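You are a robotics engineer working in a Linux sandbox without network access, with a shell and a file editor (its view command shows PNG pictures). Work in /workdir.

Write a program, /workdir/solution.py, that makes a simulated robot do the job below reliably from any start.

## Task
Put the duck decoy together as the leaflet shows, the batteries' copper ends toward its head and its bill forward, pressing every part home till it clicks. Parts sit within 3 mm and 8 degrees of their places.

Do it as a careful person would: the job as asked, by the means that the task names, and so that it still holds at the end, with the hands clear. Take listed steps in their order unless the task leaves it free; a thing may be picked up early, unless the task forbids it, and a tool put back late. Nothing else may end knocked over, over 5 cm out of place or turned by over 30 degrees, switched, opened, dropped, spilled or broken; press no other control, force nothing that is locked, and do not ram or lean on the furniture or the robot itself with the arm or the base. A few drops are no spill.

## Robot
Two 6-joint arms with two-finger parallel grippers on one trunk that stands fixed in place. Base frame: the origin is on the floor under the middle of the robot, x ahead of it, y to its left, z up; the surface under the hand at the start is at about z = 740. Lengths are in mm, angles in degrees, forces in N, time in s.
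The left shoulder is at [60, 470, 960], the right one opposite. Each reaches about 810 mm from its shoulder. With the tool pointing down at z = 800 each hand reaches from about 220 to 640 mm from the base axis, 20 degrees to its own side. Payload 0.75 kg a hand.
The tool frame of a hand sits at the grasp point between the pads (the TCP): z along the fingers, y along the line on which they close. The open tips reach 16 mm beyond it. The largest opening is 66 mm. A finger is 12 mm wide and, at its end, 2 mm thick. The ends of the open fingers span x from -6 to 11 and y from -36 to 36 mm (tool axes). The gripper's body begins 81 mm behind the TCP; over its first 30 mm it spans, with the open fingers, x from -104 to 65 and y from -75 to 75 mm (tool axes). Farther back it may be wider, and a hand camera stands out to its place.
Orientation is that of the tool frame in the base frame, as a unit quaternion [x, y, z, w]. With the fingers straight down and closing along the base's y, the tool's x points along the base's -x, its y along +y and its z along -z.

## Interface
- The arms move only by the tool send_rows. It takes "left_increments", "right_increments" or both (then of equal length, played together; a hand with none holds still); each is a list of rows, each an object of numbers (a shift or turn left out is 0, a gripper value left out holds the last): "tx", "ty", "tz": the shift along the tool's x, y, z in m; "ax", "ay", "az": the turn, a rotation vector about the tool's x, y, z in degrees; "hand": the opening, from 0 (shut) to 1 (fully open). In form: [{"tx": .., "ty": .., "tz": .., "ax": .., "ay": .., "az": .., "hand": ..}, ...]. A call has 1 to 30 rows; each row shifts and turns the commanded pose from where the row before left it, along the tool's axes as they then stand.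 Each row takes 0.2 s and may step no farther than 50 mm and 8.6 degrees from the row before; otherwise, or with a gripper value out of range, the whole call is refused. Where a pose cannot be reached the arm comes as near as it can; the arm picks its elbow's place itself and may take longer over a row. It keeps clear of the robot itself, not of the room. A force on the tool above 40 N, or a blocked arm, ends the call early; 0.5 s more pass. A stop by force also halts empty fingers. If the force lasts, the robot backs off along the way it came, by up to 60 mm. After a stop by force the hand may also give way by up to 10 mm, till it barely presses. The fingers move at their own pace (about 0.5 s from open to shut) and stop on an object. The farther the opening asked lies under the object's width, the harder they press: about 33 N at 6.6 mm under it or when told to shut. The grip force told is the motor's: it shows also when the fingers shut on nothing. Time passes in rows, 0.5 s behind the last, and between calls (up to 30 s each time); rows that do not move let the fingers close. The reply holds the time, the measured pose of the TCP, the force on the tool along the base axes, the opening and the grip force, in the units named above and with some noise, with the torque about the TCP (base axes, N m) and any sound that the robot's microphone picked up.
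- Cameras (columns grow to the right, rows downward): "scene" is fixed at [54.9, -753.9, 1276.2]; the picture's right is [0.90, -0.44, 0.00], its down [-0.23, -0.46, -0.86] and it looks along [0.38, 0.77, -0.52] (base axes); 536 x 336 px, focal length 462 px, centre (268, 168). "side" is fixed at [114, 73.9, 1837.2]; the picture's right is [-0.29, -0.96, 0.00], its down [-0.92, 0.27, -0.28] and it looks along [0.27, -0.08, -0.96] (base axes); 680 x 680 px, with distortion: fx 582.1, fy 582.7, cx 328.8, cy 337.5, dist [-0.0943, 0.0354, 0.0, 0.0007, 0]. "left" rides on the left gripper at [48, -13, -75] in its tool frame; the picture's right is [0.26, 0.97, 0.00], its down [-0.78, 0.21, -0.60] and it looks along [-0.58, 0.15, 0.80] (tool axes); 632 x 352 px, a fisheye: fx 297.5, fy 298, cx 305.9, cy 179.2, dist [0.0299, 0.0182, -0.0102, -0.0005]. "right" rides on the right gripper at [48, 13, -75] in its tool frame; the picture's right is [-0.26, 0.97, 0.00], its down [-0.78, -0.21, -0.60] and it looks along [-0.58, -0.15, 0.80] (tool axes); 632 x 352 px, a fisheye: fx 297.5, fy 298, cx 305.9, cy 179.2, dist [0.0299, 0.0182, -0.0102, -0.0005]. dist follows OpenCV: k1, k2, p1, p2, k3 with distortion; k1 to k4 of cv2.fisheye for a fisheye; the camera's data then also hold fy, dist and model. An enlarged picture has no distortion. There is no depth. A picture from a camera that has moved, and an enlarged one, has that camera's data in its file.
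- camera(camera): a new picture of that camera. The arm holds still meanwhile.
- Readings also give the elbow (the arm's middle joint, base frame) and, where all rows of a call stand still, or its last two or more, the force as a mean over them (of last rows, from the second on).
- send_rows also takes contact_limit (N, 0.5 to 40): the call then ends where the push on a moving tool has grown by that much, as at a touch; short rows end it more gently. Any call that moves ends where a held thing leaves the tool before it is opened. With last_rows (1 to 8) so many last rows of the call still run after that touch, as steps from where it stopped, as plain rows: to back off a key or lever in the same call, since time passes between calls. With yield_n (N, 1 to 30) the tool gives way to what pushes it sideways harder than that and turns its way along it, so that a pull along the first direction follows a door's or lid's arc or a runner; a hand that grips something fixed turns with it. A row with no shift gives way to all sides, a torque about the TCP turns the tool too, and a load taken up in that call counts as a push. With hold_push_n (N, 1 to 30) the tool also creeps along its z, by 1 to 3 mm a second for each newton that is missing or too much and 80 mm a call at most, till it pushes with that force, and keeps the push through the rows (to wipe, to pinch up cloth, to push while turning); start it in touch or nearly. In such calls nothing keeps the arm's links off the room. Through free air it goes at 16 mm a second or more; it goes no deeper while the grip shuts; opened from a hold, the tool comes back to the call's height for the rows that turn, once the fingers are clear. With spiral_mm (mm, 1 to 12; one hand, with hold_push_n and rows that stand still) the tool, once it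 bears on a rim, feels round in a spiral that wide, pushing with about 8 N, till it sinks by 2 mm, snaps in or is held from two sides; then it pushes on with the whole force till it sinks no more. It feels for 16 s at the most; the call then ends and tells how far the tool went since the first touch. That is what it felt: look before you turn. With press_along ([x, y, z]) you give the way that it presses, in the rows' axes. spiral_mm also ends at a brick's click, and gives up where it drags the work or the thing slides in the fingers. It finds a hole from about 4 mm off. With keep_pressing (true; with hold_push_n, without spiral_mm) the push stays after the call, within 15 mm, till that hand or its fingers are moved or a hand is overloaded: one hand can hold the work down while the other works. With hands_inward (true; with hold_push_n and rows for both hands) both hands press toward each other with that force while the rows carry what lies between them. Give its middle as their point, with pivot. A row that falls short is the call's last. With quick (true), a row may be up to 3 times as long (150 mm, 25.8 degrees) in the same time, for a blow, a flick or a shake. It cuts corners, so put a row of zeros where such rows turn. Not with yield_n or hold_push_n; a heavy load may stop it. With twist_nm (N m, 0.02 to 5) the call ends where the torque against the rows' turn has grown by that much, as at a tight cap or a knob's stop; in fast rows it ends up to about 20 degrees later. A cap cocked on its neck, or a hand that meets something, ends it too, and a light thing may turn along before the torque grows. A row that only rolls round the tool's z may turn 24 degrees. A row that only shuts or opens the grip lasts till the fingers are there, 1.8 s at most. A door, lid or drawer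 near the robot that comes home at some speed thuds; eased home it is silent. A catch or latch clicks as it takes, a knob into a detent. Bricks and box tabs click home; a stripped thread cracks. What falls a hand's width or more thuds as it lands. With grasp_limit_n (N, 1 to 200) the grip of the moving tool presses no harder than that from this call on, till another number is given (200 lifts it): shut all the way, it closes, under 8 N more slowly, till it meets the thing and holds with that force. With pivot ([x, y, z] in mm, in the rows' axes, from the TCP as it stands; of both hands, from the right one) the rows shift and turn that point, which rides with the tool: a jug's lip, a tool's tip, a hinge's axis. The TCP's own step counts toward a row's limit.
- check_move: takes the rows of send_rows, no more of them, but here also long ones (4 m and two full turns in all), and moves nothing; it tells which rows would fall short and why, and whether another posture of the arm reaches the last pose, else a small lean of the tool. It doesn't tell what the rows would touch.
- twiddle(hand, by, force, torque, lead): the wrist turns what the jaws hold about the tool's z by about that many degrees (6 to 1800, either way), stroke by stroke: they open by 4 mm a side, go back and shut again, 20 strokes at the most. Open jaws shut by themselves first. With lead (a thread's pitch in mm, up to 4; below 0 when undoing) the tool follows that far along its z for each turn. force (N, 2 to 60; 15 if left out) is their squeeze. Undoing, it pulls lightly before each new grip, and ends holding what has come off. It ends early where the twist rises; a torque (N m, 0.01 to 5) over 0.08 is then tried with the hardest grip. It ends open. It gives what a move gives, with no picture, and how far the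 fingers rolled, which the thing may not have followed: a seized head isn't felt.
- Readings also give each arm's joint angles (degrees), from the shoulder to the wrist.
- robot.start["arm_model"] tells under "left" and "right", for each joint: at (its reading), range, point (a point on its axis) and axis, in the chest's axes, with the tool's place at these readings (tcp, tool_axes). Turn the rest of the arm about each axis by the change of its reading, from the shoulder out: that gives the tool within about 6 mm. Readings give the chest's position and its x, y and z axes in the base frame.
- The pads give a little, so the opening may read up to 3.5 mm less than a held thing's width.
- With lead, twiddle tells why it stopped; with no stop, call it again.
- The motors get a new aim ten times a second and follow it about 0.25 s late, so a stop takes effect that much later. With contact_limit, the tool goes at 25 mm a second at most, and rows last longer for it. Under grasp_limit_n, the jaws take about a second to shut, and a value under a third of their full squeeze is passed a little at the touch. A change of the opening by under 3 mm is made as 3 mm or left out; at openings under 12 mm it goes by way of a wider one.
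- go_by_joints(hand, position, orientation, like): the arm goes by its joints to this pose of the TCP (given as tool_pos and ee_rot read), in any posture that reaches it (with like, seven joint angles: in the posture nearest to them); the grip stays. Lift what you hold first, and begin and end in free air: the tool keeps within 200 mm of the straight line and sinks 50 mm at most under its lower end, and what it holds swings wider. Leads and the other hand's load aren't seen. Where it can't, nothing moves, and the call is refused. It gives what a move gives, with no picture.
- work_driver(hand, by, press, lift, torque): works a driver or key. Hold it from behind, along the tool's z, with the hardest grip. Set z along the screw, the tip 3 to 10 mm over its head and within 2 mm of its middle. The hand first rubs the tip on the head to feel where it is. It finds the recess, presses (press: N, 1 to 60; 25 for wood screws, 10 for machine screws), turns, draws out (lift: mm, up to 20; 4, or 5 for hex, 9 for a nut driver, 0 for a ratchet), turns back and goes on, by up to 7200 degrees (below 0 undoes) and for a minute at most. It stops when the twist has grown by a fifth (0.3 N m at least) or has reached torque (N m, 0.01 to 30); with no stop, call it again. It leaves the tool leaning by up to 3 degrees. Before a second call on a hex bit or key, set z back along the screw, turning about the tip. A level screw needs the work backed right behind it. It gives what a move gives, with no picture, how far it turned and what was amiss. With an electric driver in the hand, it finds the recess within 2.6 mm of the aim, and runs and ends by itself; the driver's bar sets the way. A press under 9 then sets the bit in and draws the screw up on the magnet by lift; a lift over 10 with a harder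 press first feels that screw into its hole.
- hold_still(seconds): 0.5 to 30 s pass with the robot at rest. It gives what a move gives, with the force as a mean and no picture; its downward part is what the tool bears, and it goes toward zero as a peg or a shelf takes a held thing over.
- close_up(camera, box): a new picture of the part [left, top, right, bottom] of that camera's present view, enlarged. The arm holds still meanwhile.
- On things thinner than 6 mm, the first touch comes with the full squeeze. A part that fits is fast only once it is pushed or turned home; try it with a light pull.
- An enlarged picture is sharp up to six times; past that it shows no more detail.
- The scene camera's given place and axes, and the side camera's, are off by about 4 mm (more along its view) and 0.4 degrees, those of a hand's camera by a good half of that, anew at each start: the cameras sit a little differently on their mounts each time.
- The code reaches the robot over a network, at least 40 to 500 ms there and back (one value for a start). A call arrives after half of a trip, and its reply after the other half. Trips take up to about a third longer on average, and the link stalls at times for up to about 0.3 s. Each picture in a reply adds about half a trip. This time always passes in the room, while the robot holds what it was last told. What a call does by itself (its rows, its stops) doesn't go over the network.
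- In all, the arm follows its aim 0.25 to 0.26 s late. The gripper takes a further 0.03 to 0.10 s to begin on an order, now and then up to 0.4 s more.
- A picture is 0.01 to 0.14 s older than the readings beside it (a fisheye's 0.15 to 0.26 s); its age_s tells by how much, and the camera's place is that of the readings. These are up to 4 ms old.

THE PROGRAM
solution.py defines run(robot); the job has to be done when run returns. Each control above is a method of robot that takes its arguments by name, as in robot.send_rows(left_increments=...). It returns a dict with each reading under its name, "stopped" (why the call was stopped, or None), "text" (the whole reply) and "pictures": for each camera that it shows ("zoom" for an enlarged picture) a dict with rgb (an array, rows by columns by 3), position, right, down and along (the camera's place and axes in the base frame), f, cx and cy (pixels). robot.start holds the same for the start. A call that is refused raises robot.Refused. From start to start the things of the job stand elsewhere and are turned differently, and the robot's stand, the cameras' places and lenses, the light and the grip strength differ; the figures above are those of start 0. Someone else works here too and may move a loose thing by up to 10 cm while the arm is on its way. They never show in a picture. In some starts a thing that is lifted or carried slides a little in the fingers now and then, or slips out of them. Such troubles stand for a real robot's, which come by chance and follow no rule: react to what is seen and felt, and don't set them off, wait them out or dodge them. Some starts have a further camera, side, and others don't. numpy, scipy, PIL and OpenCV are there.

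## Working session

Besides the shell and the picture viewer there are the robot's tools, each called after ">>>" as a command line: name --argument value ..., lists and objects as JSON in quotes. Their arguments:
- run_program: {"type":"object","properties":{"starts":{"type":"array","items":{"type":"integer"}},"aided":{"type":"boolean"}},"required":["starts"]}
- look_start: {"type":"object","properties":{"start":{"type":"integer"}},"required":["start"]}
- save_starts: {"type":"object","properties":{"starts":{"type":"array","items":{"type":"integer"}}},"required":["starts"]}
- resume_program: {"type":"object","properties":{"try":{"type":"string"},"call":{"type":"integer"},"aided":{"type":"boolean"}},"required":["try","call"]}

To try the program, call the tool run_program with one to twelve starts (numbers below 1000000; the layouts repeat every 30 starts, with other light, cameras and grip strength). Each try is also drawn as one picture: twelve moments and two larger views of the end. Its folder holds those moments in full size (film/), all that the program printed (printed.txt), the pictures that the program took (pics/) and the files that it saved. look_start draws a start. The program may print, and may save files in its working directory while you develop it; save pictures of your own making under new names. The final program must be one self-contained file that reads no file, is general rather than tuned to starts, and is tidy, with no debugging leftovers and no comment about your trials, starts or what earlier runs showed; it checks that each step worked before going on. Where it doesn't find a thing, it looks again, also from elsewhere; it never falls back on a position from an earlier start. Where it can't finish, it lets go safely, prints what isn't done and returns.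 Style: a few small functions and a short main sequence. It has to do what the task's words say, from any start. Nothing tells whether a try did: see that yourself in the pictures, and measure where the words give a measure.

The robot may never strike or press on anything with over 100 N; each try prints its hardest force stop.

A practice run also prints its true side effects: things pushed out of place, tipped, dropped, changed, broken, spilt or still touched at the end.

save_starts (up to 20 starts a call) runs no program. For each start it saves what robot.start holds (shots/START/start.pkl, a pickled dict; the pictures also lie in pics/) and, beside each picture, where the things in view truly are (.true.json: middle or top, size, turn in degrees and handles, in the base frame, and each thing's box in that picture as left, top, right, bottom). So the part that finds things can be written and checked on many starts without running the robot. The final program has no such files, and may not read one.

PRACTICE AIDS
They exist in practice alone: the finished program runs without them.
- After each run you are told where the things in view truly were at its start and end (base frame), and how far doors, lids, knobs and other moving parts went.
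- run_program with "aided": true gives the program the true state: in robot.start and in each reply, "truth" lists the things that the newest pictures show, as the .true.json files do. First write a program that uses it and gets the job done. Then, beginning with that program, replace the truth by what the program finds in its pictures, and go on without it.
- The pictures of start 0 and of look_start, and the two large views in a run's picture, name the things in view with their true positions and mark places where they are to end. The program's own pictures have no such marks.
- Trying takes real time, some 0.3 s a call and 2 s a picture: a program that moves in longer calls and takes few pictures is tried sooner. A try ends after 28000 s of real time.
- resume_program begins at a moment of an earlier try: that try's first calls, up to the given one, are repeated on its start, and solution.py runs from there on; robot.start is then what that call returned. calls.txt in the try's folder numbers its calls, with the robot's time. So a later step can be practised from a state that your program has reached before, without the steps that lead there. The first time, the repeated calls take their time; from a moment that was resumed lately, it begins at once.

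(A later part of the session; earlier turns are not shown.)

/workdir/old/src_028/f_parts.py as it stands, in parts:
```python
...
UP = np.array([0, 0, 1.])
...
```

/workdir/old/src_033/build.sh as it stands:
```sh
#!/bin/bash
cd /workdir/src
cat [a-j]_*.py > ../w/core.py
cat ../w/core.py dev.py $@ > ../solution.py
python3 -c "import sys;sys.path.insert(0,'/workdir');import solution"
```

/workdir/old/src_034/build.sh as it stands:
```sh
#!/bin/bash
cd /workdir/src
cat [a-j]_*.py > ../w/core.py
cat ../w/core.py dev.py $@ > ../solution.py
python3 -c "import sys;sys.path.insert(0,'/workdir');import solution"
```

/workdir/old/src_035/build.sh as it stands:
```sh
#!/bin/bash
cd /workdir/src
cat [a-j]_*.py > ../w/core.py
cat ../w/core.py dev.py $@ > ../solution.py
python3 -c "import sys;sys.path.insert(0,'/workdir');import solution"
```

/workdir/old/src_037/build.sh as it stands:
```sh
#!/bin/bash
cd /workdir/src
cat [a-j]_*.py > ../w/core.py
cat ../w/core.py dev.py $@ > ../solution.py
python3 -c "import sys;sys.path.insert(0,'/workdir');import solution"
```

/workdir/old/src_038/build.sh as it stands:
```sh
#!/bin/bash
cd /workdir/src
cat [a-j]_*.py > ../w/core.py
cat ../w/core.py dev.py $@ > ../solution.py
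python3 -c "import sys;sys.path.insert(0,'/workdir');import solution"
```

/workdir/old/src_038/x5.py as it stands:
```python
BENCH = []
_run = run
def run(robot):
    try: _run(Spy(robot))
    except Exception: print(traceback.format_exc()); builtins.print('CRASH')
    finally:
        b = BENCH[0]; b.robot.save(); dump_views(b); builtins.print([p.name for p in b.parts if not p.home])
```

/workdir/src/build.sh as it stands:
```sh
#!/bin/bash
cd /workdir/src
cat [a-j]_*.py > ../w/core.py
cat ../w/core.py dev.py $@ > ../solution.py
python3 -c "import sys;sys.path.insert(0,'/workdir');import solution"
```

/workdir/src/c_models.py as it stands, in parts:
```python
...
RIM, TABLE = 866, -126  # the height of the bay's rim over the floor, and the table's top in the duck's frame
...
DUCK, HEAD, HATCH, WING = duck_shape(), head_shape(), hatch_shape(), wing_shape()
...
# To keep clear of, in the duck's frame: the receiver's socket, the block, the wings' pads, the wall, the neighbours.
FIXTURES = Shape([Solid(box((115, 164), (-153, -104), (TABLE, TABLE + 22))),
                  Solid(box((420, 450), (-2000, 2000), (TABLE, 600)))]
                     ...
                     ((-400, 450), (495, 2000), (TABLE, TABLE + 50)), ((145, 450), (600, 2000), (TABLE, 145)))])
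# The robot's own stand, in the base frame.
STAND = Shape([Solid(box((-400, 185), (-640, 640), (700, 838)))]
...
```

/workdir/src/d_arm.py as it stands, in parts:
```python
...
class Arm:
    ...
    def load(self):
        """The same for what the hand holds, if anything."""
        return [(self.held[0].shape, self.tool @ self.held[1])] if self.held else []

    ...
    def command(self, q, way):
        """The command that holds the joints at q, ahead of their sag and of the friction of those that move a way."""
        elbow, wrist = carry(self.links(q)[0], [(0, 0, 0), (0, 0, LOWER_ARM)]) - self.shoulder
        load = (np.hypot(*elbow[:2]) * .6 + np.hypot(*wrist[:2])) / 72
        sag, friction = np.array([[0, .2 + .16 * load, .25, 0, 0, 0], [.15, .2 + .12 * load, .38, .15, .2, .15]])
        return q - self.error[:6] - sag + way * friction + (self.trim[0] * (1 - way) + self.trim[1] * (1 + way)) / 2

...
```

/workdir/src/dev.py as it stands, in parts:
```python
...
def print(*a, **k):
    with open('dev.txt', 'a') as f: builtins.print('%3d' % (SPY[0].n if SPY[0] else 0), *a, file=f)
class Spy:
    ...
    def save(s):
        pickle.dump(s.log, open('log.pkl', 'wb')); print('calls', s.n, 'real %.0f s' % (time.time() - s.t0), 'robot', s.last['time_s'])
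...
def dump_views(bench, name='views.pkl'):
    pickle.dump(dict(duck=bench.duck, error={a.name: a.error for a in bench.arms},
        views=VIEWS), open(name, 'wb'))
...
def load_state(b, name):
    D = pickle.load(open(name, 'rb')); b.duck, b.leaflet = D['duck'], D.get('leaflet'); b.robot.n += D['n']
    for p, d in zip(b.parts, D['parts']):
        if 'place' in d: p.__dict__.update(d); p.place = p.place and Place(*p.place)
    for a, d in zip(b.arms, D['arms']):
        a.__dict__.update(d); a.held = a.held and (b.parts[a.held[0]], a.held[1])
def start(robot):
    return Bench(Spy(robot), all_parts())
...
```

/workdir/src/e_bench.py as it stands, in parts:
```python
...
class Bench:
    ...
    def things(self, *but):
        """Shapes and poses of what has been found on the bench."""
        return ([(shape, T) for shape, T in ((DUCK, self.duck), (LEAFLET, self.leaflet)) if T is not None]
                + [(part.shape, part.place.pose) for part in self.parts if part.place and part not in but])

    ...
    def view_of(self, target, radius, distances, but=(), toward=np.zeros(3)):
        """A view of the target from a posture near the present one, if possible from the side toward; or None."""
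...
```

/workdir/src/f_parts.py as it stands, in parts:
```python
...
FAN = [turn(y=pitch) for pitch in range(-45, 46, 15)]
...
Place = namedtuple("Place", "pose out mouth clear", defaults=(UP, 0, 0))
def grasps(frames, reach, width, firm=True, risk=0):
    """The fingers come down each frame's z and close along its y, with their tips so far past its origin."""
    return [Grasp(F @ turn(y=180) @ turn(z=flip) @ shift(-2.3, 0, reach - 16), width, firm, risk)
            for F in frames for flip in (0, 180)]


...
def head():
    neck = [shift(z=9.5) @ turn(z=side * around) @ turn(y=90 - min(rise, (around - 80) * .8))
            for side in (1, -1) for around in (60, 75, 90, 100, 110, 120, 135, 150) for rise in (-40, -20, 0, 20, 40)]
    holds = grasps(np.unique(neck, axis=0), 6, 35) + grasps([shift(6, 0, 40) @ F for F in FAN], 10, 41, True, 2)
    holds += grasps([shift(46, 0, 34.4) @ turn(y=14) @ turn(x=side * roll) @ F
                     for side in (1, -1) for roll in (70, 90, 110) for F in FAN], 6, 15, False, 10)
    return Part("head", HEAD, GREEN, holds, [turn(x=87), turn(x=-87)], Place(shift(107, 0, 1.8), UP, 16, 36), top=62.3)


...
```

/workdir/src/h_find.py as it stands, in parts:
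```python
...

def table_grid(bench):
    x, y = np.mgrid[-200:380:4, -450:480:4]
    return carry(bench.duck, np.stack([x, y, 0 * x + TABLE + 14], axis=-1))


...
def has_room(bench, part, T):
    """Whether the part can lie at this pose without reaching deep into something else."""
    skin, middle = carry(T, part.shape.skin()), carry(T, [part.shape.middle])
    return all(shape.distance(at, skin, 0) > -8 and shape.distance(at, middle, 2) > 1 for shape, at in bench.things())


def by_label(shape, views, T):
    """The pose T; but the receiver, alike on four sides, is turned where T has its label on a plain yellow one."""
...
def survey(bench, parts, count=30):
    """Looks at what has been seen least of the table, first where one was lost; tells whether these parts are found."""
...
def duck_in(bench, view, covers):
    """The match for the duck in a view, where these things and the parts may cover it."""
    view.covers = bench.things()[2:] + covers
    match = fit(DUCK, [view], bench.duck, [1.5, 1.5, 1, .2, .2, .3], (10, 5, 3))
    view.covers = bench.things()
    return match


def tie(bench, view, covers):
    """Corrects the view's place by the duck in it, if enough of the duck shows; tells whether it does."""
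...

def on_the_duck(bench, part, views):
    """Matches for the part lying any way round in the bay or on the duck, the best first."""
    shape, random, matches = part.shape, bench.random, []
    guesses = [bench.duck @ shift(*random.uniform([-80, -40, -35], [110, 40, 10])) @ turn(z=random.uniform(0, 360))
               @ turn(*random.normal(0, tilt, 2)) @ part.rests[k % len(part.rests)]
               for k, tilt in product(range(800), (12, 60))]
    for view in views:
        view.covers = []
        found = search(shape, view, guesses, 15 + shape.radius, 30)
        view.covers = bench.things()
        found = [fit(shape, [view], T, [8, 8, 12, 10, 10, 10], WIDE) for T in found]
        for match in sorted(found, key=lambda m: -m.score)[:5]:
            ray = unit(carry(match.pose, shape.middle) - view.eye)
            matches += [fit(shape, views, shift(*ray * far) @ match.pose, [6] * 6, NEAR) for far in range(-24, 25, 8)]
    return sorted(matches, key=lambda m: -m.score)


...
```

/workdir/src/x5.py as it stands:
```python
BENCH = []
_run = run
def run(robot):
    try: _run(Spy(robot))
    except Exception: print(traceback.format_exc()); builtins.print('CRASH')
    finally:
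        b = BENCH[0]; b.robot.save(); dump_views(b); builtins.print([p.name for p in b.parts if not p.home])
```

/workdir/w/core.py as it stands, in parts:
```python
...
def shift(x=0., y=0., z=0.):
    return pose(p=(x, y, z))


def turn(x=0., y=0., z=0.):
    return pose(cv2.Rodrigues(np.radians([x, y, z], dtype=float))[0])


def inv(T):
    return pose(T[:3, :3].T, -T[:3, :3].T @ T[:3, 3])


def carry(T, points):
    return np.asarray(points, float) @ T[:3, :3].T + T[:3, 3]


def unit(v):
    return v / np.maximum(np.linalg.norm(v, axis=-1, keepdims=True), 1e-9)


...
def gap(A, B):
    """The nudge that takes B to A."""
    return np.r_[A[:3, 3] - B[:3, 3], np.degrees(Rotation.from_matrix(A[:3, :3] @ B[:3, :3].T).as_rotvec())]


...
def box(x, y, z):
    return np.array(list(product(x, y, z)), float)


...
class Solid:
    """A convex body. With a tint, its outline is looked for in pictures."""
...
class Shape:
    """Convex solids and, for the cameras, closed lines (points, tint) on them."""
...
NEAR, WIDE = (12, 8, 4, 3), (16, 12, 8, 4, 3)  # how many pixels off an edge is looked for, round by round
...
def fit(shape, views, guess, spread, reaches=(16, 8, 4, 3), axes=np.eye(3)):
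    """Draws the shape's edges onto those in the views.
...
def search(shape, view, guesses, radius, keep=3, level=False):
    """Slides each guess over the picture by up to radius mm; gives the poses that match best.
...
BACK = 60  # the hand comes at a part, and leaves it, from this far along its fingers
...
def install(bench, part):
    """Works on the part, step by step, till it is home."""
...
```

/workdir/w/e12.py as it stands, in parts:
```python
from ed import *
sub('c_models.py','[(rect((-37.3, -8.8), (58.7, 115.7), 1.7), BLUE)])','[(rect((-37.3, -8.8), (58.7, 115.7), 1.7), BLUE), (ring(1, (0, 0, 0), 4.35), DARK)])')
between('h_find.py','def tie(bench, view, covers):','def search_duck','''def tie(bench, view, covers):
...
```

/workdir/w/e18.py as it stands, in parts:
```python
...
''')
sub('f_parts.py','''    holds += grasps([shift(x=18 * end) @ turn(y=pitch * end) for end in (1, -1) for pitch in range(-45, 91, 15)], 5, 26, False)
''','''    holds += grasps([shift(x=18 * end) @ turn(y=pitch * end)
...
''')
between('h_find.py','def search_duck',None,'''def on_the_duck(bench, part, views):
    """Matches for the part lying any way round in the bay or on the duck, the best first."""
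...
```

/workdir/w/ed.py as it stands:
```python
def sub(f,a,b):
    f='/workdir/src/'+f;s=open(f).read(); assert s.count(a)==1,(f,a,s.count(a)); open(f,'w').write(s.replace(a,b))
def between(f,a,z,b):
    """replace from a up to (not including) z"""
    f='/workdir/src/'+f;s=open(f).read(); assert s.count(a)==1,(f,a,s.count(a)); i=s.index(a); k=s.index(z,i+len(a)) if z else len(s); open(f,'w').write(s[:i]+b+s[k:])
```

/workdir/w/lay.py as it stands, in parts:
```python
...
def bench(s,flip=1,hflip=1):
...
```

```bash
cd /workdir/w; cp -r ../src ../old/src_042; cat > e21.py <<'EOF'
from ed import *
between('h_find.py','def on_the_duck(bench, part, views):','','''def any_way_round(bench, part, views, low, high):
    """Matches for the part lying any way round within these bounds in the duck's frame, the best first."""
    shape, random, matches = part.shape, bench.random, []
    guesses = [bench.duck @ shift(*random.uniform(low, high)) @ turn(z=random.uniform(0, 360))
               @ turn(*random.normal(0, tilt, 2)) @ part.rests[k % len(part.rests)]
               for k, tilt in product(range(800), (12, 60))]
    for view in views:
        view.covers = []
        found = search(shape, view, guesses, 15 + shape.radius, 30)
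        view.covers = bench.things()
        found = [fit(shape, [view], T, [8, 8, 12, 10, 10, 10], WIDE) for T in found]
        for match in sorted(found, key=lambda m: -m.score)[:5]:
            ray = unit(carry(match.pose, shape.middle) - view.eye)
            matches += [fit(shape, views, shift(*ray * far) @ match.pose, [6] * 6, NEAR) for far in range(-24, 25, 8)]
    return sorted(matches, key=lambda m: -m.score)


def search_in(bench, part, low, high):
    """Looks from fore and aft for a part that has fallen in between these bounds; it must hide the duck behind it."""
    target, radius = carry(bench.duck, (low + high) / 2), np.linalg.norm(high - low) / 2 + 40
    views = [bench.view_of(target, radius, (300, 380), toward=np.array([x, 0, 1.2])) for x in (.6, -.6)]
    views = [view for view in views if view]
    for view in views:
        tie(bench, view, [])

    def showing_through(T):
        return sum(duck_in(bench, view, []).score - duck_in(bench, view, [(part.shape, T)]).score for view in views)

    for match in any_way_round(bench, part, views, low, high):
        print('  maybe', gap(match.pose, bench.duck), '%.2f %.2f' % match[1:3], match.count) if match.share > .5 and match.score > 15 else 0  #dev
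        if (match.share > .62 and match.least > .45 and match.count > 50 and has_room(bench, part, match.pose)
                and showing_through(match.pose) < 5):
            print('  on duck', gap(match.pose, bench.duck), '%.2f %.2f' % match[1:3], match.count)  #dev
            sunk = max(bench.table - carry(match.pose, part.shape.points)[:, 2].min(), 0)
            part.place = Place(by_label(part.shape, views, match.pose), UP, 0, BACK + sunk / 2)
            break
    return bool(part.place)


def find_again(bench, part):
    """Looks for a missing part on the table, on the duck and in the crack, again and again from other places."""
    over_duck = part.lost_at is not None and np.all(
        abs(carry(inv(bench.duck), part.lost_at) - [20, 0, 300]) < [140, 70, 340])
    return any(count and survey(bench, [part], count) or search_in(bench, part, *DUCK_TOP)
               or count > 4 and part.shape is HEAD and any(search_in(bench, part, *bounds) for bounds in CRACK)
               for count in (0 if over_duck else 3, 4, 8, 30))
''')
sub('h_find.py','''may be


def table_grid''','''may be
# Where a dropped part may catch, in the duck's frame: in or on its body, and in the crack at the table's right end.
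DUCK_TOP = np.array([(-80, -40, -35), (110, 40, 10)])
CRACK = [np.array([(x, -485, TABLE - 25), (x + 180, -470, TABLE - 5)]) for x in (-150, 30)]


def table_grid''')
sub('f_parts.py','''    holds += grasps([shift(46, 0, 34.4)''','''    holds += grasps([shift(z=9.5) @ turn(y=-90) @ F for F in FAN[1:-1]], 6, 35, True, 10)
    holds += grasps([shift(46, 0, 34.4)''')
between('c_models.py','FIXTURES = Shape(','# The robot\'s own stand','''FIXTURES = Shape([Solid(box(*sides)) for sides in (
    ((115, 164), (-153, -104), (TABLE, TABLE + 22)), ((420, 450), (-2000, 2000), (TABLE, 600)),
    ((-400, 450), (495, 2000), (TABLE, TABLE + 50)), ((-400, 450), (-2000, -560), (TABLE, TABLE + 50)))]
    + [Solid(box(x, np.multiply(y, side), z)) for side in (1, -1) for x, y, z in (
        ((-66.7, -46.9), (13.4, 15.9), (-36, -23.6)), ((-141, -71), (198, 305), (TABLE, TABLE + 17)),
        ((145, 450), (600, 2000), (TABLE, 145)))])
''')
EOF
python3 e21.py; cd ../src; cat x6.py x4.py; python3 - <<'EOF'
import json,glob
for f in sorted(glob.glob('/workdir/shots/*/pics/*scene.true.json'))[:30]:
    D=json.load(open(f)); D=D if isinstance(D,list) else D.get('things',D)
    w=[t for t in D if 'wing' in t['name']]
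    if len(w)<2: continue
    y=sum(t['centre'][1] for t in w)/2
    print(f.split('/')[3],[(t['name'][:8],round(t['centre'][1]-y)) for t in D if abs(t['centre'][1]-y)>480][:3],end='; ')
EOF
```

```text
_insert = insert
DROP = {}
def insert(bench, part, arm, grasp, place):
    k = bench.parts.index(part)
    if not DROP:
        rng = np.random.default_rng(int(bench.duck[0, 3] * 1000)); DROP['rng'] = rng; DROP['which'] = list(rng.choice(6, 2, replace=False))
    if k in DROP['which']:
        DROP['which'].remove(k); rng = DROP['rng']
        T = shift(*place.out * place.clear + [*rng.normal(0, [20, 12]), rng.uniform(15, 50)]) @ place.pose @ inv(arm.held[1])
        bench.travel(bench.use(arm), arm.joints(T))
        print('DROP', part.name, gap(arm.tool @ arm.held[1], bench.duck))
        arm.grip(50 if arm.width < 30 else 66); arm.send([{}] * 4); arm.grip(0)
        raise Trouble('dropped on purpose')
    _insert(bench, part, arm, grasp, place)
def run(robot):
    b = start(robot); load_state(b, STATE); arm=b.arms[1]
    def watch(tag,T,n=4):
        out=[gap(arm.tool,T)[:3].round(1).tolist()]
        for _ in range(n):
            arm.note(b.robot.hold_still(seconds=.5)); out.append(gap(arm.tool,T)[:3].round(1).tolist())
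        print(tag,b.robot.last['time_s'],*out)
    T0=arm.tool
    for d in [(0,0,60),(0,0,20),(0,0,5),(0,0,40),(30,0,40),(0,30,40),(0,0,40),(0,0,0)]:
        T=shift(*d)@T0; arm.straight(T); watch(d,T)
        for k in range(3):
            goal=arm.joints(T); miss=goal-arm.q; q=arm.q
            arm.send(arm.rows([arm.aim+miss],30)+[{}]); watch('   fix %s'%miss.round(2).tolist(),T,2)
    b.robot.save()
0 []; 1 [('yellow f', -610), ('green fu', -610), ('brown fu', -610)]; 10 []; 11 [('yellow f', -610), ('green fu', -610), ('brown fu', -610)]; 12 []; 13 []; 14 []; 15 []; 16 []; 17 []; 18 []; 19 []; 2 []; 20 [('brown fu', -610)]; 21 [('brown fu', -610), ('yellow f', -610), ('green fu', -610)]; 22 []; 23 []; 24 [('brown fu', -610), ('yellow f', -610), ('green fu', -610)]; 25 [('green fu', -610), ('orange f', -610), ('yellow f', -610)]; 26 []; 27 []; 28 [('yellow f', -610), ('brown fu', -610), ('green fu', -610)]; 29 [('yellow f', -610), ('green fu', -610), ('brown fu', -610)]; 3 [('yellow f', -610), ('brown fu', -610), ('green fu', -610)]; 4 [('scrap tr', 638), ('brown fu', -610), ('yellow f', -610)]; 5 [('green fu', -610), ('orange f', -610), ('yellow f', -610)]; 6 [('yellow f', -610), ('brown fu', -610), ('green fu', -610)]; 7 []; 8 []; 9 []; 
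```

```bash
cd /workdir/src; cat > x9.py <<'EOF'
def run(robot):
    b = start(robot); load_state(b, '/workdir/runs/042_start97/s4.pkl')
    for a in b.arms: a.aim = a.command(a.q, 0); a.clicks = 2
    part = b.parts[4]; part.place = None; b.arms[0].held = part, np.eye(4)
    try: install(b, part)
    except Exception: print(traceback.format_exc())
    finally: b.robot.save(); dump_views(b); builtins.print(part.home)
EOF
./build.sh x9.py
```

```text
(no output)
```

>>> resume_program --try "042_start97" --call 294

```text
start 97: the program ran to its end; ended at 1277 s after 170 calls; force stops 0; side effects: none; picture: runs/043_start97/film.png
truly, at the start (base frame, mm): decoy battery middle [351.0, -177.0, 753.0], turned 52.0 degrees; decoy battery middle [597.0, -403.0, 753.0], turned 68.0 degrees; remote receiver middle [397.0, 303.0, 747.0], turned -10.0 degrees; battery hatch middle [411.0, 168.0, 752.0], turned -33.0 degrees; duck head middle [377.0, -336.0, 759.0], turned 21.0 degrees; decoy wing middle [266.0, 240.0, 759.0], turned 0.0 degrees; decoy wing middle [266.0, -250.0, 759.0], turned 180.0 degrees; duck decoy leaflet middle [627.0, 78.0, 873.0], turned -84.0 degrees; green fuse middle [353.0, -615.0, 762.0], turned 0.0 degrees; orange fuse middle [393.0, -615.0, 762.0], turned 0.0 degrees; yellow fuse middle [313.0, -615.0, 762.0], turned 0.0 degrees; red fuse middle [433.0, -615.0, 762.0], turned 0.0 degrees; brown fuse middle [273.0, -615.0, 762.0], turned 0.0 degrees; white fuse middle [473.0, -615.0, 762.0], turned 0.0 degrees; blue fuse middle [513.0, -615.0, 762.0], turned 0.0 degrees
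truly, at the end (base frame, mm): decoy battery middle [413.0, -5.0, 849.0], turned 0.0 degrees; decoy battery middle [361.0, -5.0, 849.0], turned 0.0 degrees; remote receiver middle [316.0, -5.0, 844.0], turned -180.0 degrees; battery hatch middle [373.0, -5.0, 873.0], turned 0.0 degrees; duck head middle [504.0, -6.0, 891.0], turned -1.0 degrees; decoy wing middle [266.0, 240.0, 759.0], turned 0.0 degrees; decoy wing middle [266.0, -250.0, 759.0], turned 180.0 degrees; duck decoy leaflet middle [627.0, 78.0, 873.0], turned -84.0 degrees; scrap tray middle [373.0, 633.0, 755.0], turned -90.0 degrees
True
```

```bash
cd /workdir; tr -s ' ' < runs/043_start97/dev.txt | cut -c1-170 | grep -vE 'back|opened|settle' | awk '!/maybe/ || c++<8' | head -80
```

```text
282 STATE s4 call 282 time 826.5 real 6
289 survey [ 45.8 -301.7] right
292 survey [ 53.4 -233.7] right
295 survey [ 137.3 -229.2] right
301 duck [ 0.1 -0.1 -0.3 -0.1 -0. 0.1] 0.94 89
301 duck [-0.1 0.2 -0. -0. 0. 0. ] 0.82 50
304 survey [ 45.8 -301.7] right
307 survey [ 54.2 -369.7] right
310 survey [ 134.2 -377.2] right
313 survey [-106.4 -278.6] right
319 duck [-0.3 -0.7 0.3 0.1 -0. -0. ] 0.88 125
319 duck [-0.2 -0.1 0. 0. 0. -0. ] 0.78 77
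322 survey [ 45.8 -301.7] right
325 survey [ 117.7 -285.3] right
328 survey [ -98.3 -286.6] right
331 survey [ 169.9 -321. ] right
336 survey [ 18.5 262.1] left
341 survey [ -98.6 -242.6] right
344 survey [ 177.3 -229. ] right
349 survey [-105.6 277.4] left
357 duck [-0.6 -0.2 -0.4 0. 0. -0. ] 0.87 69
357 duck [-0.3 -0.6 0.7 -0. -0.1 0.1] 0.90 116
357 maybe [105.3 -0.9 3.6 123.7 126.6 32. ] 0.66 0.61 145
357 maybe [ 104.5 -1.6 5.2 -123.4 -126.4 -32.9] 0.72 0.65 105
357 maybe [ 104.8 -1.3 4.4 -123.4 -126.4 -32.8] 0.66 0.61 133
357 maybe [104.8 -1.4 4.8 123.7 126.7 32.3] 0.64 0.61 148
357 maybe [106.4 -0.3 1.8 2.4 160. 23.4] 0.78 0.63 76
357 maybe [104.8 -1.5 5.2 123.7 126.5 31.7] 0.64 0.59 148
357 maybe [104.9 -1.7 6. -1.1 160.4 22.8] 0.67 0.56 113
357 maybe [105.1 -1.5 5.8 1.2 160.4 23.8] 0.67 0.53 111
364 duck [0. 0. 0. 0. 0. 0.] 0.00 0
364 duck [0. 0. 0. 0. 0. 0.] 0.00 0
364 on duck [ 16.6 -472.2 -118.2 -7.6 78.2 -8.7] 0.85 0.81 182
364 head 56 R35[-0.1 0.1 -1. ] L15[ 0.8 -0.5 -0.3] R41[-0. 0.8 -0.6] R41[ 0.7 0. -0.7] [ 382.9 -476.2 746.2]
368 look head [-0.1 0.2 -0.7 1.5 -0.5 0.8] 0.82 244
370 at grasp [0.1 0.6 1. 0. 0.2 0. ] [-0.3 -0.7 1.2]
371 width 35.6 35 [ 0.3 -0.6 0.3 0.1 -0. 0. ] [ 0.5 -3.5 3.6]
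373 in hand [ 0.9 1.6 1.3 -5.3 0.2 3. ] 0.73 172 slid [ 0.8 1.7 1.5 -4.5 0.2 3.3] 0.75 173
373 wide [-1.2 1.8 -0.8 12. 1.4 -1.7] 0.84 179 True
374 head 40 held L15[-0.1 -0.9 0.4] R35[ 0.1 0.7 -0.7] R35[ 0.7 0.4 -0.6] [365.2 131. 893.5]
377 in hand [ 1. -0.8 -0.3 -0.2 1.6 -4.5] 0.82 166 slid [ 1. -0.7 -0.3 0.2 1.7 -4.4] 0.80 167
381 wide [ 1. 0.8 2.1 -2.4 0.1 -0.5] 0.79 188 False
381 look head [ 1. 0.8 2. -2.3 0.2 -0.5] 0.79 188
384 at grasp [ 1. -0.4 1.1 0.3 0.1 0.1] [-0.9 0.2 -2.1]
385 width 13.2 15 [ 0.6 -1.5 1.2 0.6 0. -0.3] [-2.5 1.2 0.5]
390 in hand [0.3 1. 0.4 1.9 1.8 0.6] 0.97 30 slid [0.9 1.2 0.9 1.1 2.3 0.8] 1.00 30
391 head 16 held R41[ 0.9 0.3 -0.1] R41[ 0.7 0. -0.7] [364.3 114.2 902.2]
397 in hand [ 0.9 0.2 -0.7 -0.4 1. -0.7] 0.85 34 slid [ 1.7 0.2 -1.8 -0.5 2. -1. ] 0.85 34
402 wide [ 0.2 0.1 3.3 0.8 -2.4 -1. ] 0.77 291 False
402 look head [ 0.2 0.1 3.3 0.8 -2.4 -1. ] 0.77 291
404 at grasp [-0.2 -0.2 -0.1 -0. 0.2 -0.1] [-0.6 -4.3 0. ]
405 width 38.0 41 [ 0.5 1.1 -0. -0.2 -0. -0.1] [-1.2 -4.4 0.7]
410 in hand [-2. 0.6 1.1 0.2 -0.4 -0.3] 0.81 196 slid [-2. 0.6 1.2 0.5 -0.4 0.1] 0.81 197
411 head 1 held R39[ 0.7 0. -0.7] [473.3 -3.3 866.2]
416 in hand [ 0. -0.1 0. 0. 0.1 -0.1] 0.81 196 slid [ 0.1 -0. -0.1 -0.4 0.5 -0.4] 0.81 195
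416 duck [-0.8 0.5 0.4 0. -0.1 0. ] 0.99 77
419 duck [ 0.2 0.2 1.5 -0.1 -0.1 0. ] 0.92 92
419 wide [-0.9 -2.2 -2.8 -0.8 1.4 -2.1] 0.53 460 False
419 second [-0.5 0.2 -0.3 0.5 2.4 0.9] 2 0.49 450
424 above [ 0.9 0.1 0.8 -0. -0.2 -0.1] F [-3. -5.5 -0.7]
425 in 10 [ 0.5 0.4 1.4 0. -0. -0.1] F [-0.8 -0.1 1.9] 38.0 False
426 in 4 [ 0.1 -0. 2.9 0.1 -0.4 0.1] F [0.1 2.6 5.3] 38.0 False
427 in -2 [ 0. 0.2 7.3 0. -0.7 0.2] F [-2.5 -3.6 8.9] 38.0 False
428 press 8 [ 0.4 0.2 4.7 0.1 -0.4 -0. ] F [2.8 0.1 5.8] 38.0 False [0. 0. 0.]
429 press 14 [ 0.6 0.2 3.2 0.1 -0.7 0.1] F [ 2.7 2.7 12.2] 38.0 False [0. 0. 0.]
430 press 20 [ 0.6 0.2 2.7 0.1 -0.6 0.2] F [ 4.7 6.5 18.4] 38.0 False [-0. 0. 0.]
431 press 4 [ 0.7 0.1 2.7 0.1 -0.6 0.2] F [0.2 0.2 8.4] 38.0 False [-0. 0. 0.]
434 poke right [ 0. 0.5 -0.9]
438 wide [-1.4 -0.3 1.3 -0.6 -0.1 -1.1] 0.79 206 False
438 look head [-1.4 -0.3 1.2 -0.6 -0.1 -1.1] 0.79 206
440 at grasp [ 1.1 0.8 4.3 0.2 -0.8 -0.3] [0.9 0.7 1.8]
441 press 8 [-1. -0.8 -3.7 -0.4 0.2 -0.2] F [-0.6 -0.5 7.7] 0.0 False [0. 0. 0.]
442 press 14 [-0.8 0.8 -4.6 0. 0. -0.1] F [ 3.8 2.5 18.1] 0.0 False [0.8 0.7 0. ]
443 ** snap None []
443 press 20 [-0.5 -1.3 -8. 0. 0. -0.1] F [ 3.4 2.9 20.4] 0.0 True [1.5 0. 0. ]
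444 press 0 [ 1.1 -0.9 -3.8 -0.1 -0.2 -0. ] F [-3.3 -3.5 -2.1] 0.0 True [1.5 0. 0. ]
448 wide [-0.5 -0.1 0.3 -0.4 -0.6 -0.7] 0.79 211 False
448 look head [-0.5 -0.1 0.3 -0.4 -0.6 -0.6] 0.80 211
448 calls 448 real 377 s robot 1275.8
```

```bash
cd /workdir/src; sed -i "/print('  maybe'/d" h_find.py; ./build.sh x5.py; awk 'length>120 && !/#dev$/' [a-j]_*.py
```

```text
(no output)
```

>>> run_program --starts '[102,103,104,105,106,107,108,109]'

```text
start 102: the program ran to its end; ended at 1187 s after 540 calls; force stops 0; side effects: none; picture: runs/044_start102/film.png
truly, at the start (base frame, mm): decoy battery middle [554.0, -209.0, 753.0], turned -10.0 degrees; decoy battery middle [381.0, 23.0, 753.0], turned 99.0 degrees; remote receiver middle [392.0, 135.0, 747.0], turned -61.0 degrees; battery hatch middle [604.0, 374.0, 752.0], turned 150.0 degrees; duck head middle [656.0, -252.0, 759.0], turned 25.0 degrees; decoy wing middle [416.0, 340.0, 759.0], turned 0.0 degrees; decoy wing middle [416.0, -150.0, 759.0], turned 180.0 degrees; brown fuse middle [423.0, -515.0, 762.0], turned 0.0 degrees; yellow fuse middle [463.0, -515.0, 762.0], turned 0.0 degrees; green fuse middle [503.0, -515.0, 762.0], turned 0.0 degrees; orange fuse middle [543.0, -515.0, 762.0], turned 0.0 degrees; red fuse middle [583.0, -515.0, 762.0], turned 0.0 degrees; white fuse middle [623.0, -515.0, 762.0], turned 0.0 degrees
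truly, at the end (base frame, mm): decoy battery middle [563.0, 95.0, 849.0], turned -1.0 degrees; decoy battery middle [511.0, 95.0, 849.0], turned -1.0 degrees; remote receiver middle [466.0, 95.0, 844.0], turned 0.0 degrees; battery hatch middle [523.0, 95.0, 873.0], turned 180.0 degrees; duck head middle [654.0, 95.0, 891.0], turned 0.0 degrees; decoy wing middle [560.0, 277.0, 824.0], turned 0.0 degrees; decoy wing middle [560.0, -87.0, 824.0], turned 0.0 degrees; brown fuse middle [423.0, -515.0, 762.0], turned 0.0 degrees; yellow fuse middle [463.0, -515.0, 762.0], turned 0.0 degrees; green fuse middle [503.0, -515.0, 762.0], turned 0.0 degrees; orange fuse middle [543.0, -515.0, 762.0], turned 0.0 degrees; scrap tray middle [523.0, 733.0, 755.0], turned -90.0 degrees
[]

start 103: the program ran to its end; ended at 1123 s after 588 calls; force stops 0; side effects: none; picture: runs/044_start103/film.png
truly, at the start (base frame, mm): decoy battery middle [327.0, 24.0, 753.0], turned -70.0 degrees; decoy battery middle [446.0, -292.0, 753.0], turned -96.0 degrees; remote receiver middle [398.0, 261.0, 747.0], turned -145.0 degrees; battery hatch middle [588.0, 428.0, 752.0], turned 62.0 degrees; duck head middle [485.0, -88.0, 759.0], turned -39.0 degrees; decoy wing middle [316.0, 340.0, 759.0], turned 0.0 degrees; decoy wing middle [316.0, -150.0, 759.0], turned 180.0 degrees
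truly, at the end (base frame, mm): decoy battery middle [463.0, 95.0, 849.0], turned 0.0 degrees; decoy battery middle [412.0, 95.0, 849.0], turned -1.0 degrees; remote receiver middle [366.0, 95.0, 844.0], turned 1.0 degrees; battery hatch middle [423.0, 95.0, 873.0], turned -180.0 degrees; duck head middle [556.0, 94.0, 891.0], turned 0.0 degrees; decoy wing middle [460.0, 277.0, 824.0], turned 0.0 degrees; decoy wing middle [460.0, -87.0, 824.0], turned 0.0 degrees; brown fuse middle [323.0, -515.0, 762.0], turned 0.0 degrees; yellow fuse middle [363.0, -515.0, 762.0], turned 0.0 degrees; green fuse middle [403.0, -515.0, 762.0], turned 0.0 degrees; orange fuse middle [443.0, -515.0, 762.0], turned 0.0 degrees; scrap tray middle [423.0, 733.0, 755.0], turned -90.0 degrees; red fuse middle [483.0, -515.0, 762.0], turned 0.0 degrees; white fuse middle [523.0, -515.0, 762.0], turned 0.0 degrees; fuse block lid middle [550.0, -720.0, 767.0], turned -90.0 degrees; blue fuse middle [563.0, -515.0, 762.0], turned 0.0 degrees
[]

start 104: the program ran to its end; ended at 1129 s after 543 calls; force stops 0; side effects: none; picture: runs/044_start104/film.png
truly, at the start (base frame, mm): decoy battery middle [529.0, -147.0, 756.0], turned -167.0 degrees; decoy battery middle [464.0, -83.0, 753.0], turned -101.0 degrees; remote receiver middle [567.0, 422.0, 747.0], turned 78.0 degrees; battery hatch middle [496.0, 254.0, 752.0], turned -137.0 degrees; duck head middle [451.0, -200.0, 759.0], turned -58.0 degrees; decoy wing middle [316.0, 340.0, 759.0], turned 0.0 degrees; decoy wing middle [316.0, -150.0, 759.0], turned 180.0 degrees; duck decoy leaflet middle [707.0, 153.0, 873.0], turned -88.0 degrees
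truly, at the end (base frame, mm): decoy battery middle [411.0, 95.0, 849.0], turned 0.0 degrees; decoy battery middle [463.0, 95.0, 849.0], turned 1.0 degrees; remote receiver middle [366.0, 95.0, 844.0], turned -180.0 degrees; battery hatch middle [423.0, 95.0, 873.0], turned 180.0 degrees; duck head middle [555.0, 95.0, 891.0], turned 0.0 degrees; decoy wing middle [460.0, 277.0, 824.0], turned 0.0 degrees; decoy wing middle [460.0, -87.0, 824.0], turned 0.0 degrees; brown fuse middle [323.0, -515.0, 762.0], turned 0.0 degrees; yellow fuse middle [363.0, -515.0, 762.0], turned 0.0 degrees; green fuse middle [403.0, -515.0, 762.0], turned 0.0 degrees; orange fuse middle [443.0, -515.0, 762.0], turned 0.0 degrees; scrap tray middle [423.0, 733.0, 755.0], turned -90.0 degrees; red fuse middle [483.0, -515.0, 762.0], turned 0.0 degrees; white fuse middle [523.0, -515.0, 762.0], turned 0.0 degrees; fuse block lid middle [550.0, -720.0, 767.0], turned -90.0 degrees
[]

start 105: the program ran to its end; ended at 1043 s after 522 calls; force stops 0; side effects: none; picture: runs/044_start105/film.png
truly, at the start (base frame, mm): decoy battery middle [445.0, -464.0, 753.0], turned 82.0 degrees; decoy battery middle [690.0, -505.0, 753.0], turned -39.0 degrees; remote receiver middle [534.0, 255.0, 747.0], turned 95.0 degrees; battery hatch middle [455.0, 143.0, 752.0], turned 10.0 degrees; duck head middle [428.0, -318.0, 759.0], turned 72.0 degrees; decoy wing middle [316.0, 90.0, 759.0], turned 0.0 degrees; decoy wing middle [316.0, -400.0, 759.0], turned 180.0 degrees; duck decoy leaflet middle [678.0, -108.0, 873.0], turned -82.0 degrees
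truly, at the end (base frame, mm): decoy battery middle [463.0, -155.0, 849.0], turned -1.0 degrees; decoy battery middle [411.0, -155.0, 849.0], turned 0.0 degrees; remote receiver middle [366.0, -155.0, 844.0], turned -179.0 degrees; battery hatch middle [423.0, -155.0, 873.0], turned 0.0 degrees; duck head middle [554.0, -159.0, 892.0], turned -8.0 degrees; decoy wing middle [460.0, 27.0, 824.0], turned 0.0 degrees; decoy wing middle [460.0, -337.0, 824.0], turned 0.0 degrees; brown fuse middle [323.0, -765.0, 762.0], turned 0.0 degrees; yellow fuse middle [363.0, -765.0, 762.0], turned 0.0 degrees; green fuse middle [403.0, -765.0, 762.0], turned 0.0 degrees; orange fuse middle [443.0, -765.0, 762.0], turned 0.0 degrees; scrap tray middle [423.0, 483.0, 755.0], turned -90.0 degrees; red fuse middle [483.0, -765.0, 762.0], turned 0.0 degrees; white fuse middle [523.0, -765.0, 762.0], turned 0.0 degrees
[]

start 106: the program ran to its end; ended at 1265 s after 554 calls; force stops 1, the hardest at 50 N; side effects: none; picture: runs/044_start106/film.png
truly, at the start (base frame, mm): decoy battery middle [465.0, -277.0, 753.0], turned 171.0 degrees; decoy battery middle [521.0, -116.0, 753.0], turned -110.0 degrees; remote receiver middle [584.0, 372.0, 747.0], turned -95.0 degrees; battery hatch middle [546.0, 245.0, 752.0], turned 90.0 degrees; duck head middle [434.0, 232.0, 759.0], turned -131.0 degrees; decoy wing middle [316.0, 340.0, 759.0], turned 0.0 degrees; decoy wing middle [316.0, -150.0, 759.0], turned 180.0 degrees
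truly, at the end (base frame, mm): decoy battery middle [411.0, 95.0, 849.0], turned 0.0 degrees; decoy battery middle [463.0, 95.0, 849.0], turned 0.0 degrees; remote receiver middle [366.0, 95.0, 844.0], turned -179.0 degrees; battery hatch middle [423.0, 95.0, 873.0], turned 0.0 degrees; duck head middle [554.0, 96.0, 891.0], turned 0.0 degrees; decoy wing middle [460.0, 277.0, 824.0], turned 0.0 degrees; decoy wing middle [460.0, -87.0, 824.0], turned 0.0 degrees; brown fuse middle [323.0, -515.0, 762.0], turned 0.0 degrees; yellow fuse middle [363.0, -515.0, 762.0], turned 0.0 degrees; green fuse middle [403.0, -515.0, 762.0], turned 0.0 degrees; orange fuse middle [443.0, -515.0, 762.0], turned 0.0 degrees; scrap tray middle [423.0, 733.0, 755.0], turned -90.0 degrees; red fuse middle [483.0, -515.0, 762.0], turned 0.0 degrees; white fuse middle [523.0, -515.0, 762.0], turned 0.0 degrees; fuse block lid middle [550.0, -720.0, 767.0], turned -90.0 degrees
[]

start 107: the program ran to its end; ended at 1125 s after 500 calls; force stops 0; side effects: none; picture: runs/044_start107/film.png
truly, at the start (base frame, mm): decoy battery middle [467.0, -271.0, 753.0], turned 16.0 degrees; decoy battery middle [432.0, -332.0, 753.0], turned 177.0 degrees; remote receiver middle [649.0, 206.0, 747.0], turned -144.0 degrees; battery hatch middle [511.0, 45.0, 752.0], turned -3.0 degrees; duck head middle [577.0, -412.0, 763.0], turned 65.0 degrees; decoy wing middle [316.0, 140.0, 759.0], turned 0.0 degrees; decoy wing middle [316.0, -350.0, 759.0], turned 180.0 degrees; duck decoy leaflet middle [710.0, -100.0, 873.0], turned -87.0 degrees; green fuse middle [403.0, -715.0, 762.0], turned 0.0 degrees; yellow fuse middle [363.0, -715.0, 762.0], turned 0.0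 degrees; orange fuse middle [443.0, -715.0, 762.0], turned 0.0 degrees
truly, at the end (base frame, mm): decoy battery middle [411.0, -105.0, 849.0], turned 0.0 degrees; decoy battery middle [463.0, -105.0, 849.0], turned 0.0 degrees; remote receiver middle [366.0, -105.0, 844.0], turned 180.0 degrees; battery hatch middle [423.0, -105.0, 873.0], turned 0.0 degrees; duck head middle [556.0, -105.0, 891.0], turned 3.0 degrees; decoy wing middle [460.0, 77.0, 824.0], turned 0.0 degrees; decoy wing middle [460.0, -287.0, 824.0], turned 0.0 degrees; brown fuse middle [323.0, -715.0, 762.0], turned 0.0 degrees; yellow fuse middle [363.0, -715.0, 762.0], turned 0.0 degrees; green fuse middle [403.0, -715.0, 762.0], turned 0.0 degrees; scrap tray middle [423.0, 533.0, 755.0], turned -90.0 degrees; orange fuse middle [443.0, -715.0, 762.0], turned 0.0 degrees; red fuse middle [483.0, -715.0, 762.0], turned 0.0 degrees; white fuse middle [523.0, -715.0, 762.0], turned 0.0 degrees
[]

start 108: the program ran to its end; ended at 1307 s after 625 calls; force stops 0; side effects: none; picture: runs/044_start108/film.png
truly, at the start (base frame, mm): decoy battery middle [364.0, -470.0, 753.0], turned 172.0 degrees; decoy battery middle [422.0, -384.0, 753.0], turned 18.0 degrees; remote receiver middle [515.0, 275.0, 747.0], turned -99.0 degrees; battery hatch middle [452.0, 71.0, 752.0], turned 72.0 degrees; duck head middle [422.0, -267.0, 759.0], turned -61.0 degrees; decoy wing middle [266.0, 140.0, 759.0], turned 0.0 degrees; decoy wing middle [266.0, -350.0, 759.0], turned 180.0 degrees; orange fuse middle [393.0, -715.0, 762.0], turned 0.0 degrees; green fuse middle [353.0, -715.0, 762.0], turned 0.0 degrees; red fuse middle [433.0, -715.0, 762.0], turned 0.0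 degrees; yellow fuse middle [313.0, -715.0, 762.0], turned 0.0 degrees; white fuse middle [473.0, -715.0, 762.0], turned 0.0 degrees
truly, at the end (base frame, mm): decoy battery middle [413.0, -105.0, 849.0], turned 1.0 degrees; decoy battery middle [360.0, -105.0, 849.0], turned -1.0 degrees; remote receiver middle [316.0, -105.0, 844.0], turned 179.0 degrees; battery hatch middle [373.0, -105.0, 873.0], turned 0.0 degrees; duck head middle [505.0, -105.0, 891.0], turned 1.0 degrees; decoy wing middle [410.0, 77.0, 824.0], turned 0.0 degrees; decoy wing middle [410.0, -287.0, 824.0], turned 0.0 degrees; brown fuse middle [273.0, -715.0, 762.0], turned 0.0 degrees; yellow fuse middle [313.0, -715.0, 762.0], turned 0.0 degrees; green fuse middle [353.0, -715.0, 762.0], turned 0.0 degrees; orange fuse middle [393.0, -715.0, 762.0], turned 0.0 degrees; scrap tray middle [373.0, 533.0, 755.0], turned -90.0 degrees; red fuse middle [433.0, -715.0, 762.0], turned 0.0 degrees; white fuse middle [473.0, -715.0, 762.0], turned 0.0 degrees; blue fuse middle [513.0, -715.0, 762.0], turned 0.0 degrees
[]

start 109: the program ran to its end; ended at 1063 s after 508 calls; force stops 0; side effects: none; picture: runs/044_start109/film.png
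truly, at the start (base frame, mm): decoy battery middle [431.0, -54.0, 753.0], turned 123.0 degrees; decoy battery middle [719.0, -239.0, 753.0], turned 31.0 degrees; remote receiver middle [540.0, 383.0, 747.0], turned 166.0 degrees; battery hatch middle [655.0, 461.0, 752.0], turned -109.0 degrees; duck head middle [518.0, 218.0, 759.0], turned -159.0 degrees; decoy wing middle [316.0, 340.0, 759.0], turned 0.0 degrees; decoy wing middle [316.0, -150.0, 759.0], turned 180.0 degrees
truly, at the end (base frame, mm): decoy battery middle [463.0, 95.0, 849.0], turned 0.0 degrees; decoy battery middle [411.0, 95.0, 849.0], turned -1.0 degrees; remote receiver middle [366.0, 95.0, 844.0], turned 0.0 degrees; battery hatch middle [423.0, 95.0, 873.0], turned 180.0 degrees; duck head middle [555.0, 96.0, 891.0], turned 0.0 degrees; decoy wing middle [460.0, 277.0, 824.0], turned 0.0 degrees; decoy wing middle [460.0, -87.0, 824.0], turned 0.0 degrees; brown fuse middle [323.0, -515.0, 762.0], turned 0.0 degrees; yellow fuse middle [363.0, -515.0, 762.0], turned 0.0 degrees; green fuse middle [403.0, -515.0, 762.0], turned 0.0 degrees; orange fuse middle [443.0, -515.0, 762.0], turned 0.0 degrees; scrap tray middle [423.0, 733.0, 755.0], turned -90.0 degrees; red fuse middle [483.0, -515.0, 762.0], turned 0.0 degrees; white fuse middle [523.0, -515.0, 762.0], turned 0.0 degrees; fuse block lid middle [550.0, -720.0, 767.0], turned -90.0 degrees; blue fuse middle [563.0, -515.0, 762.0], turned 0.0 degrees
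[]
```

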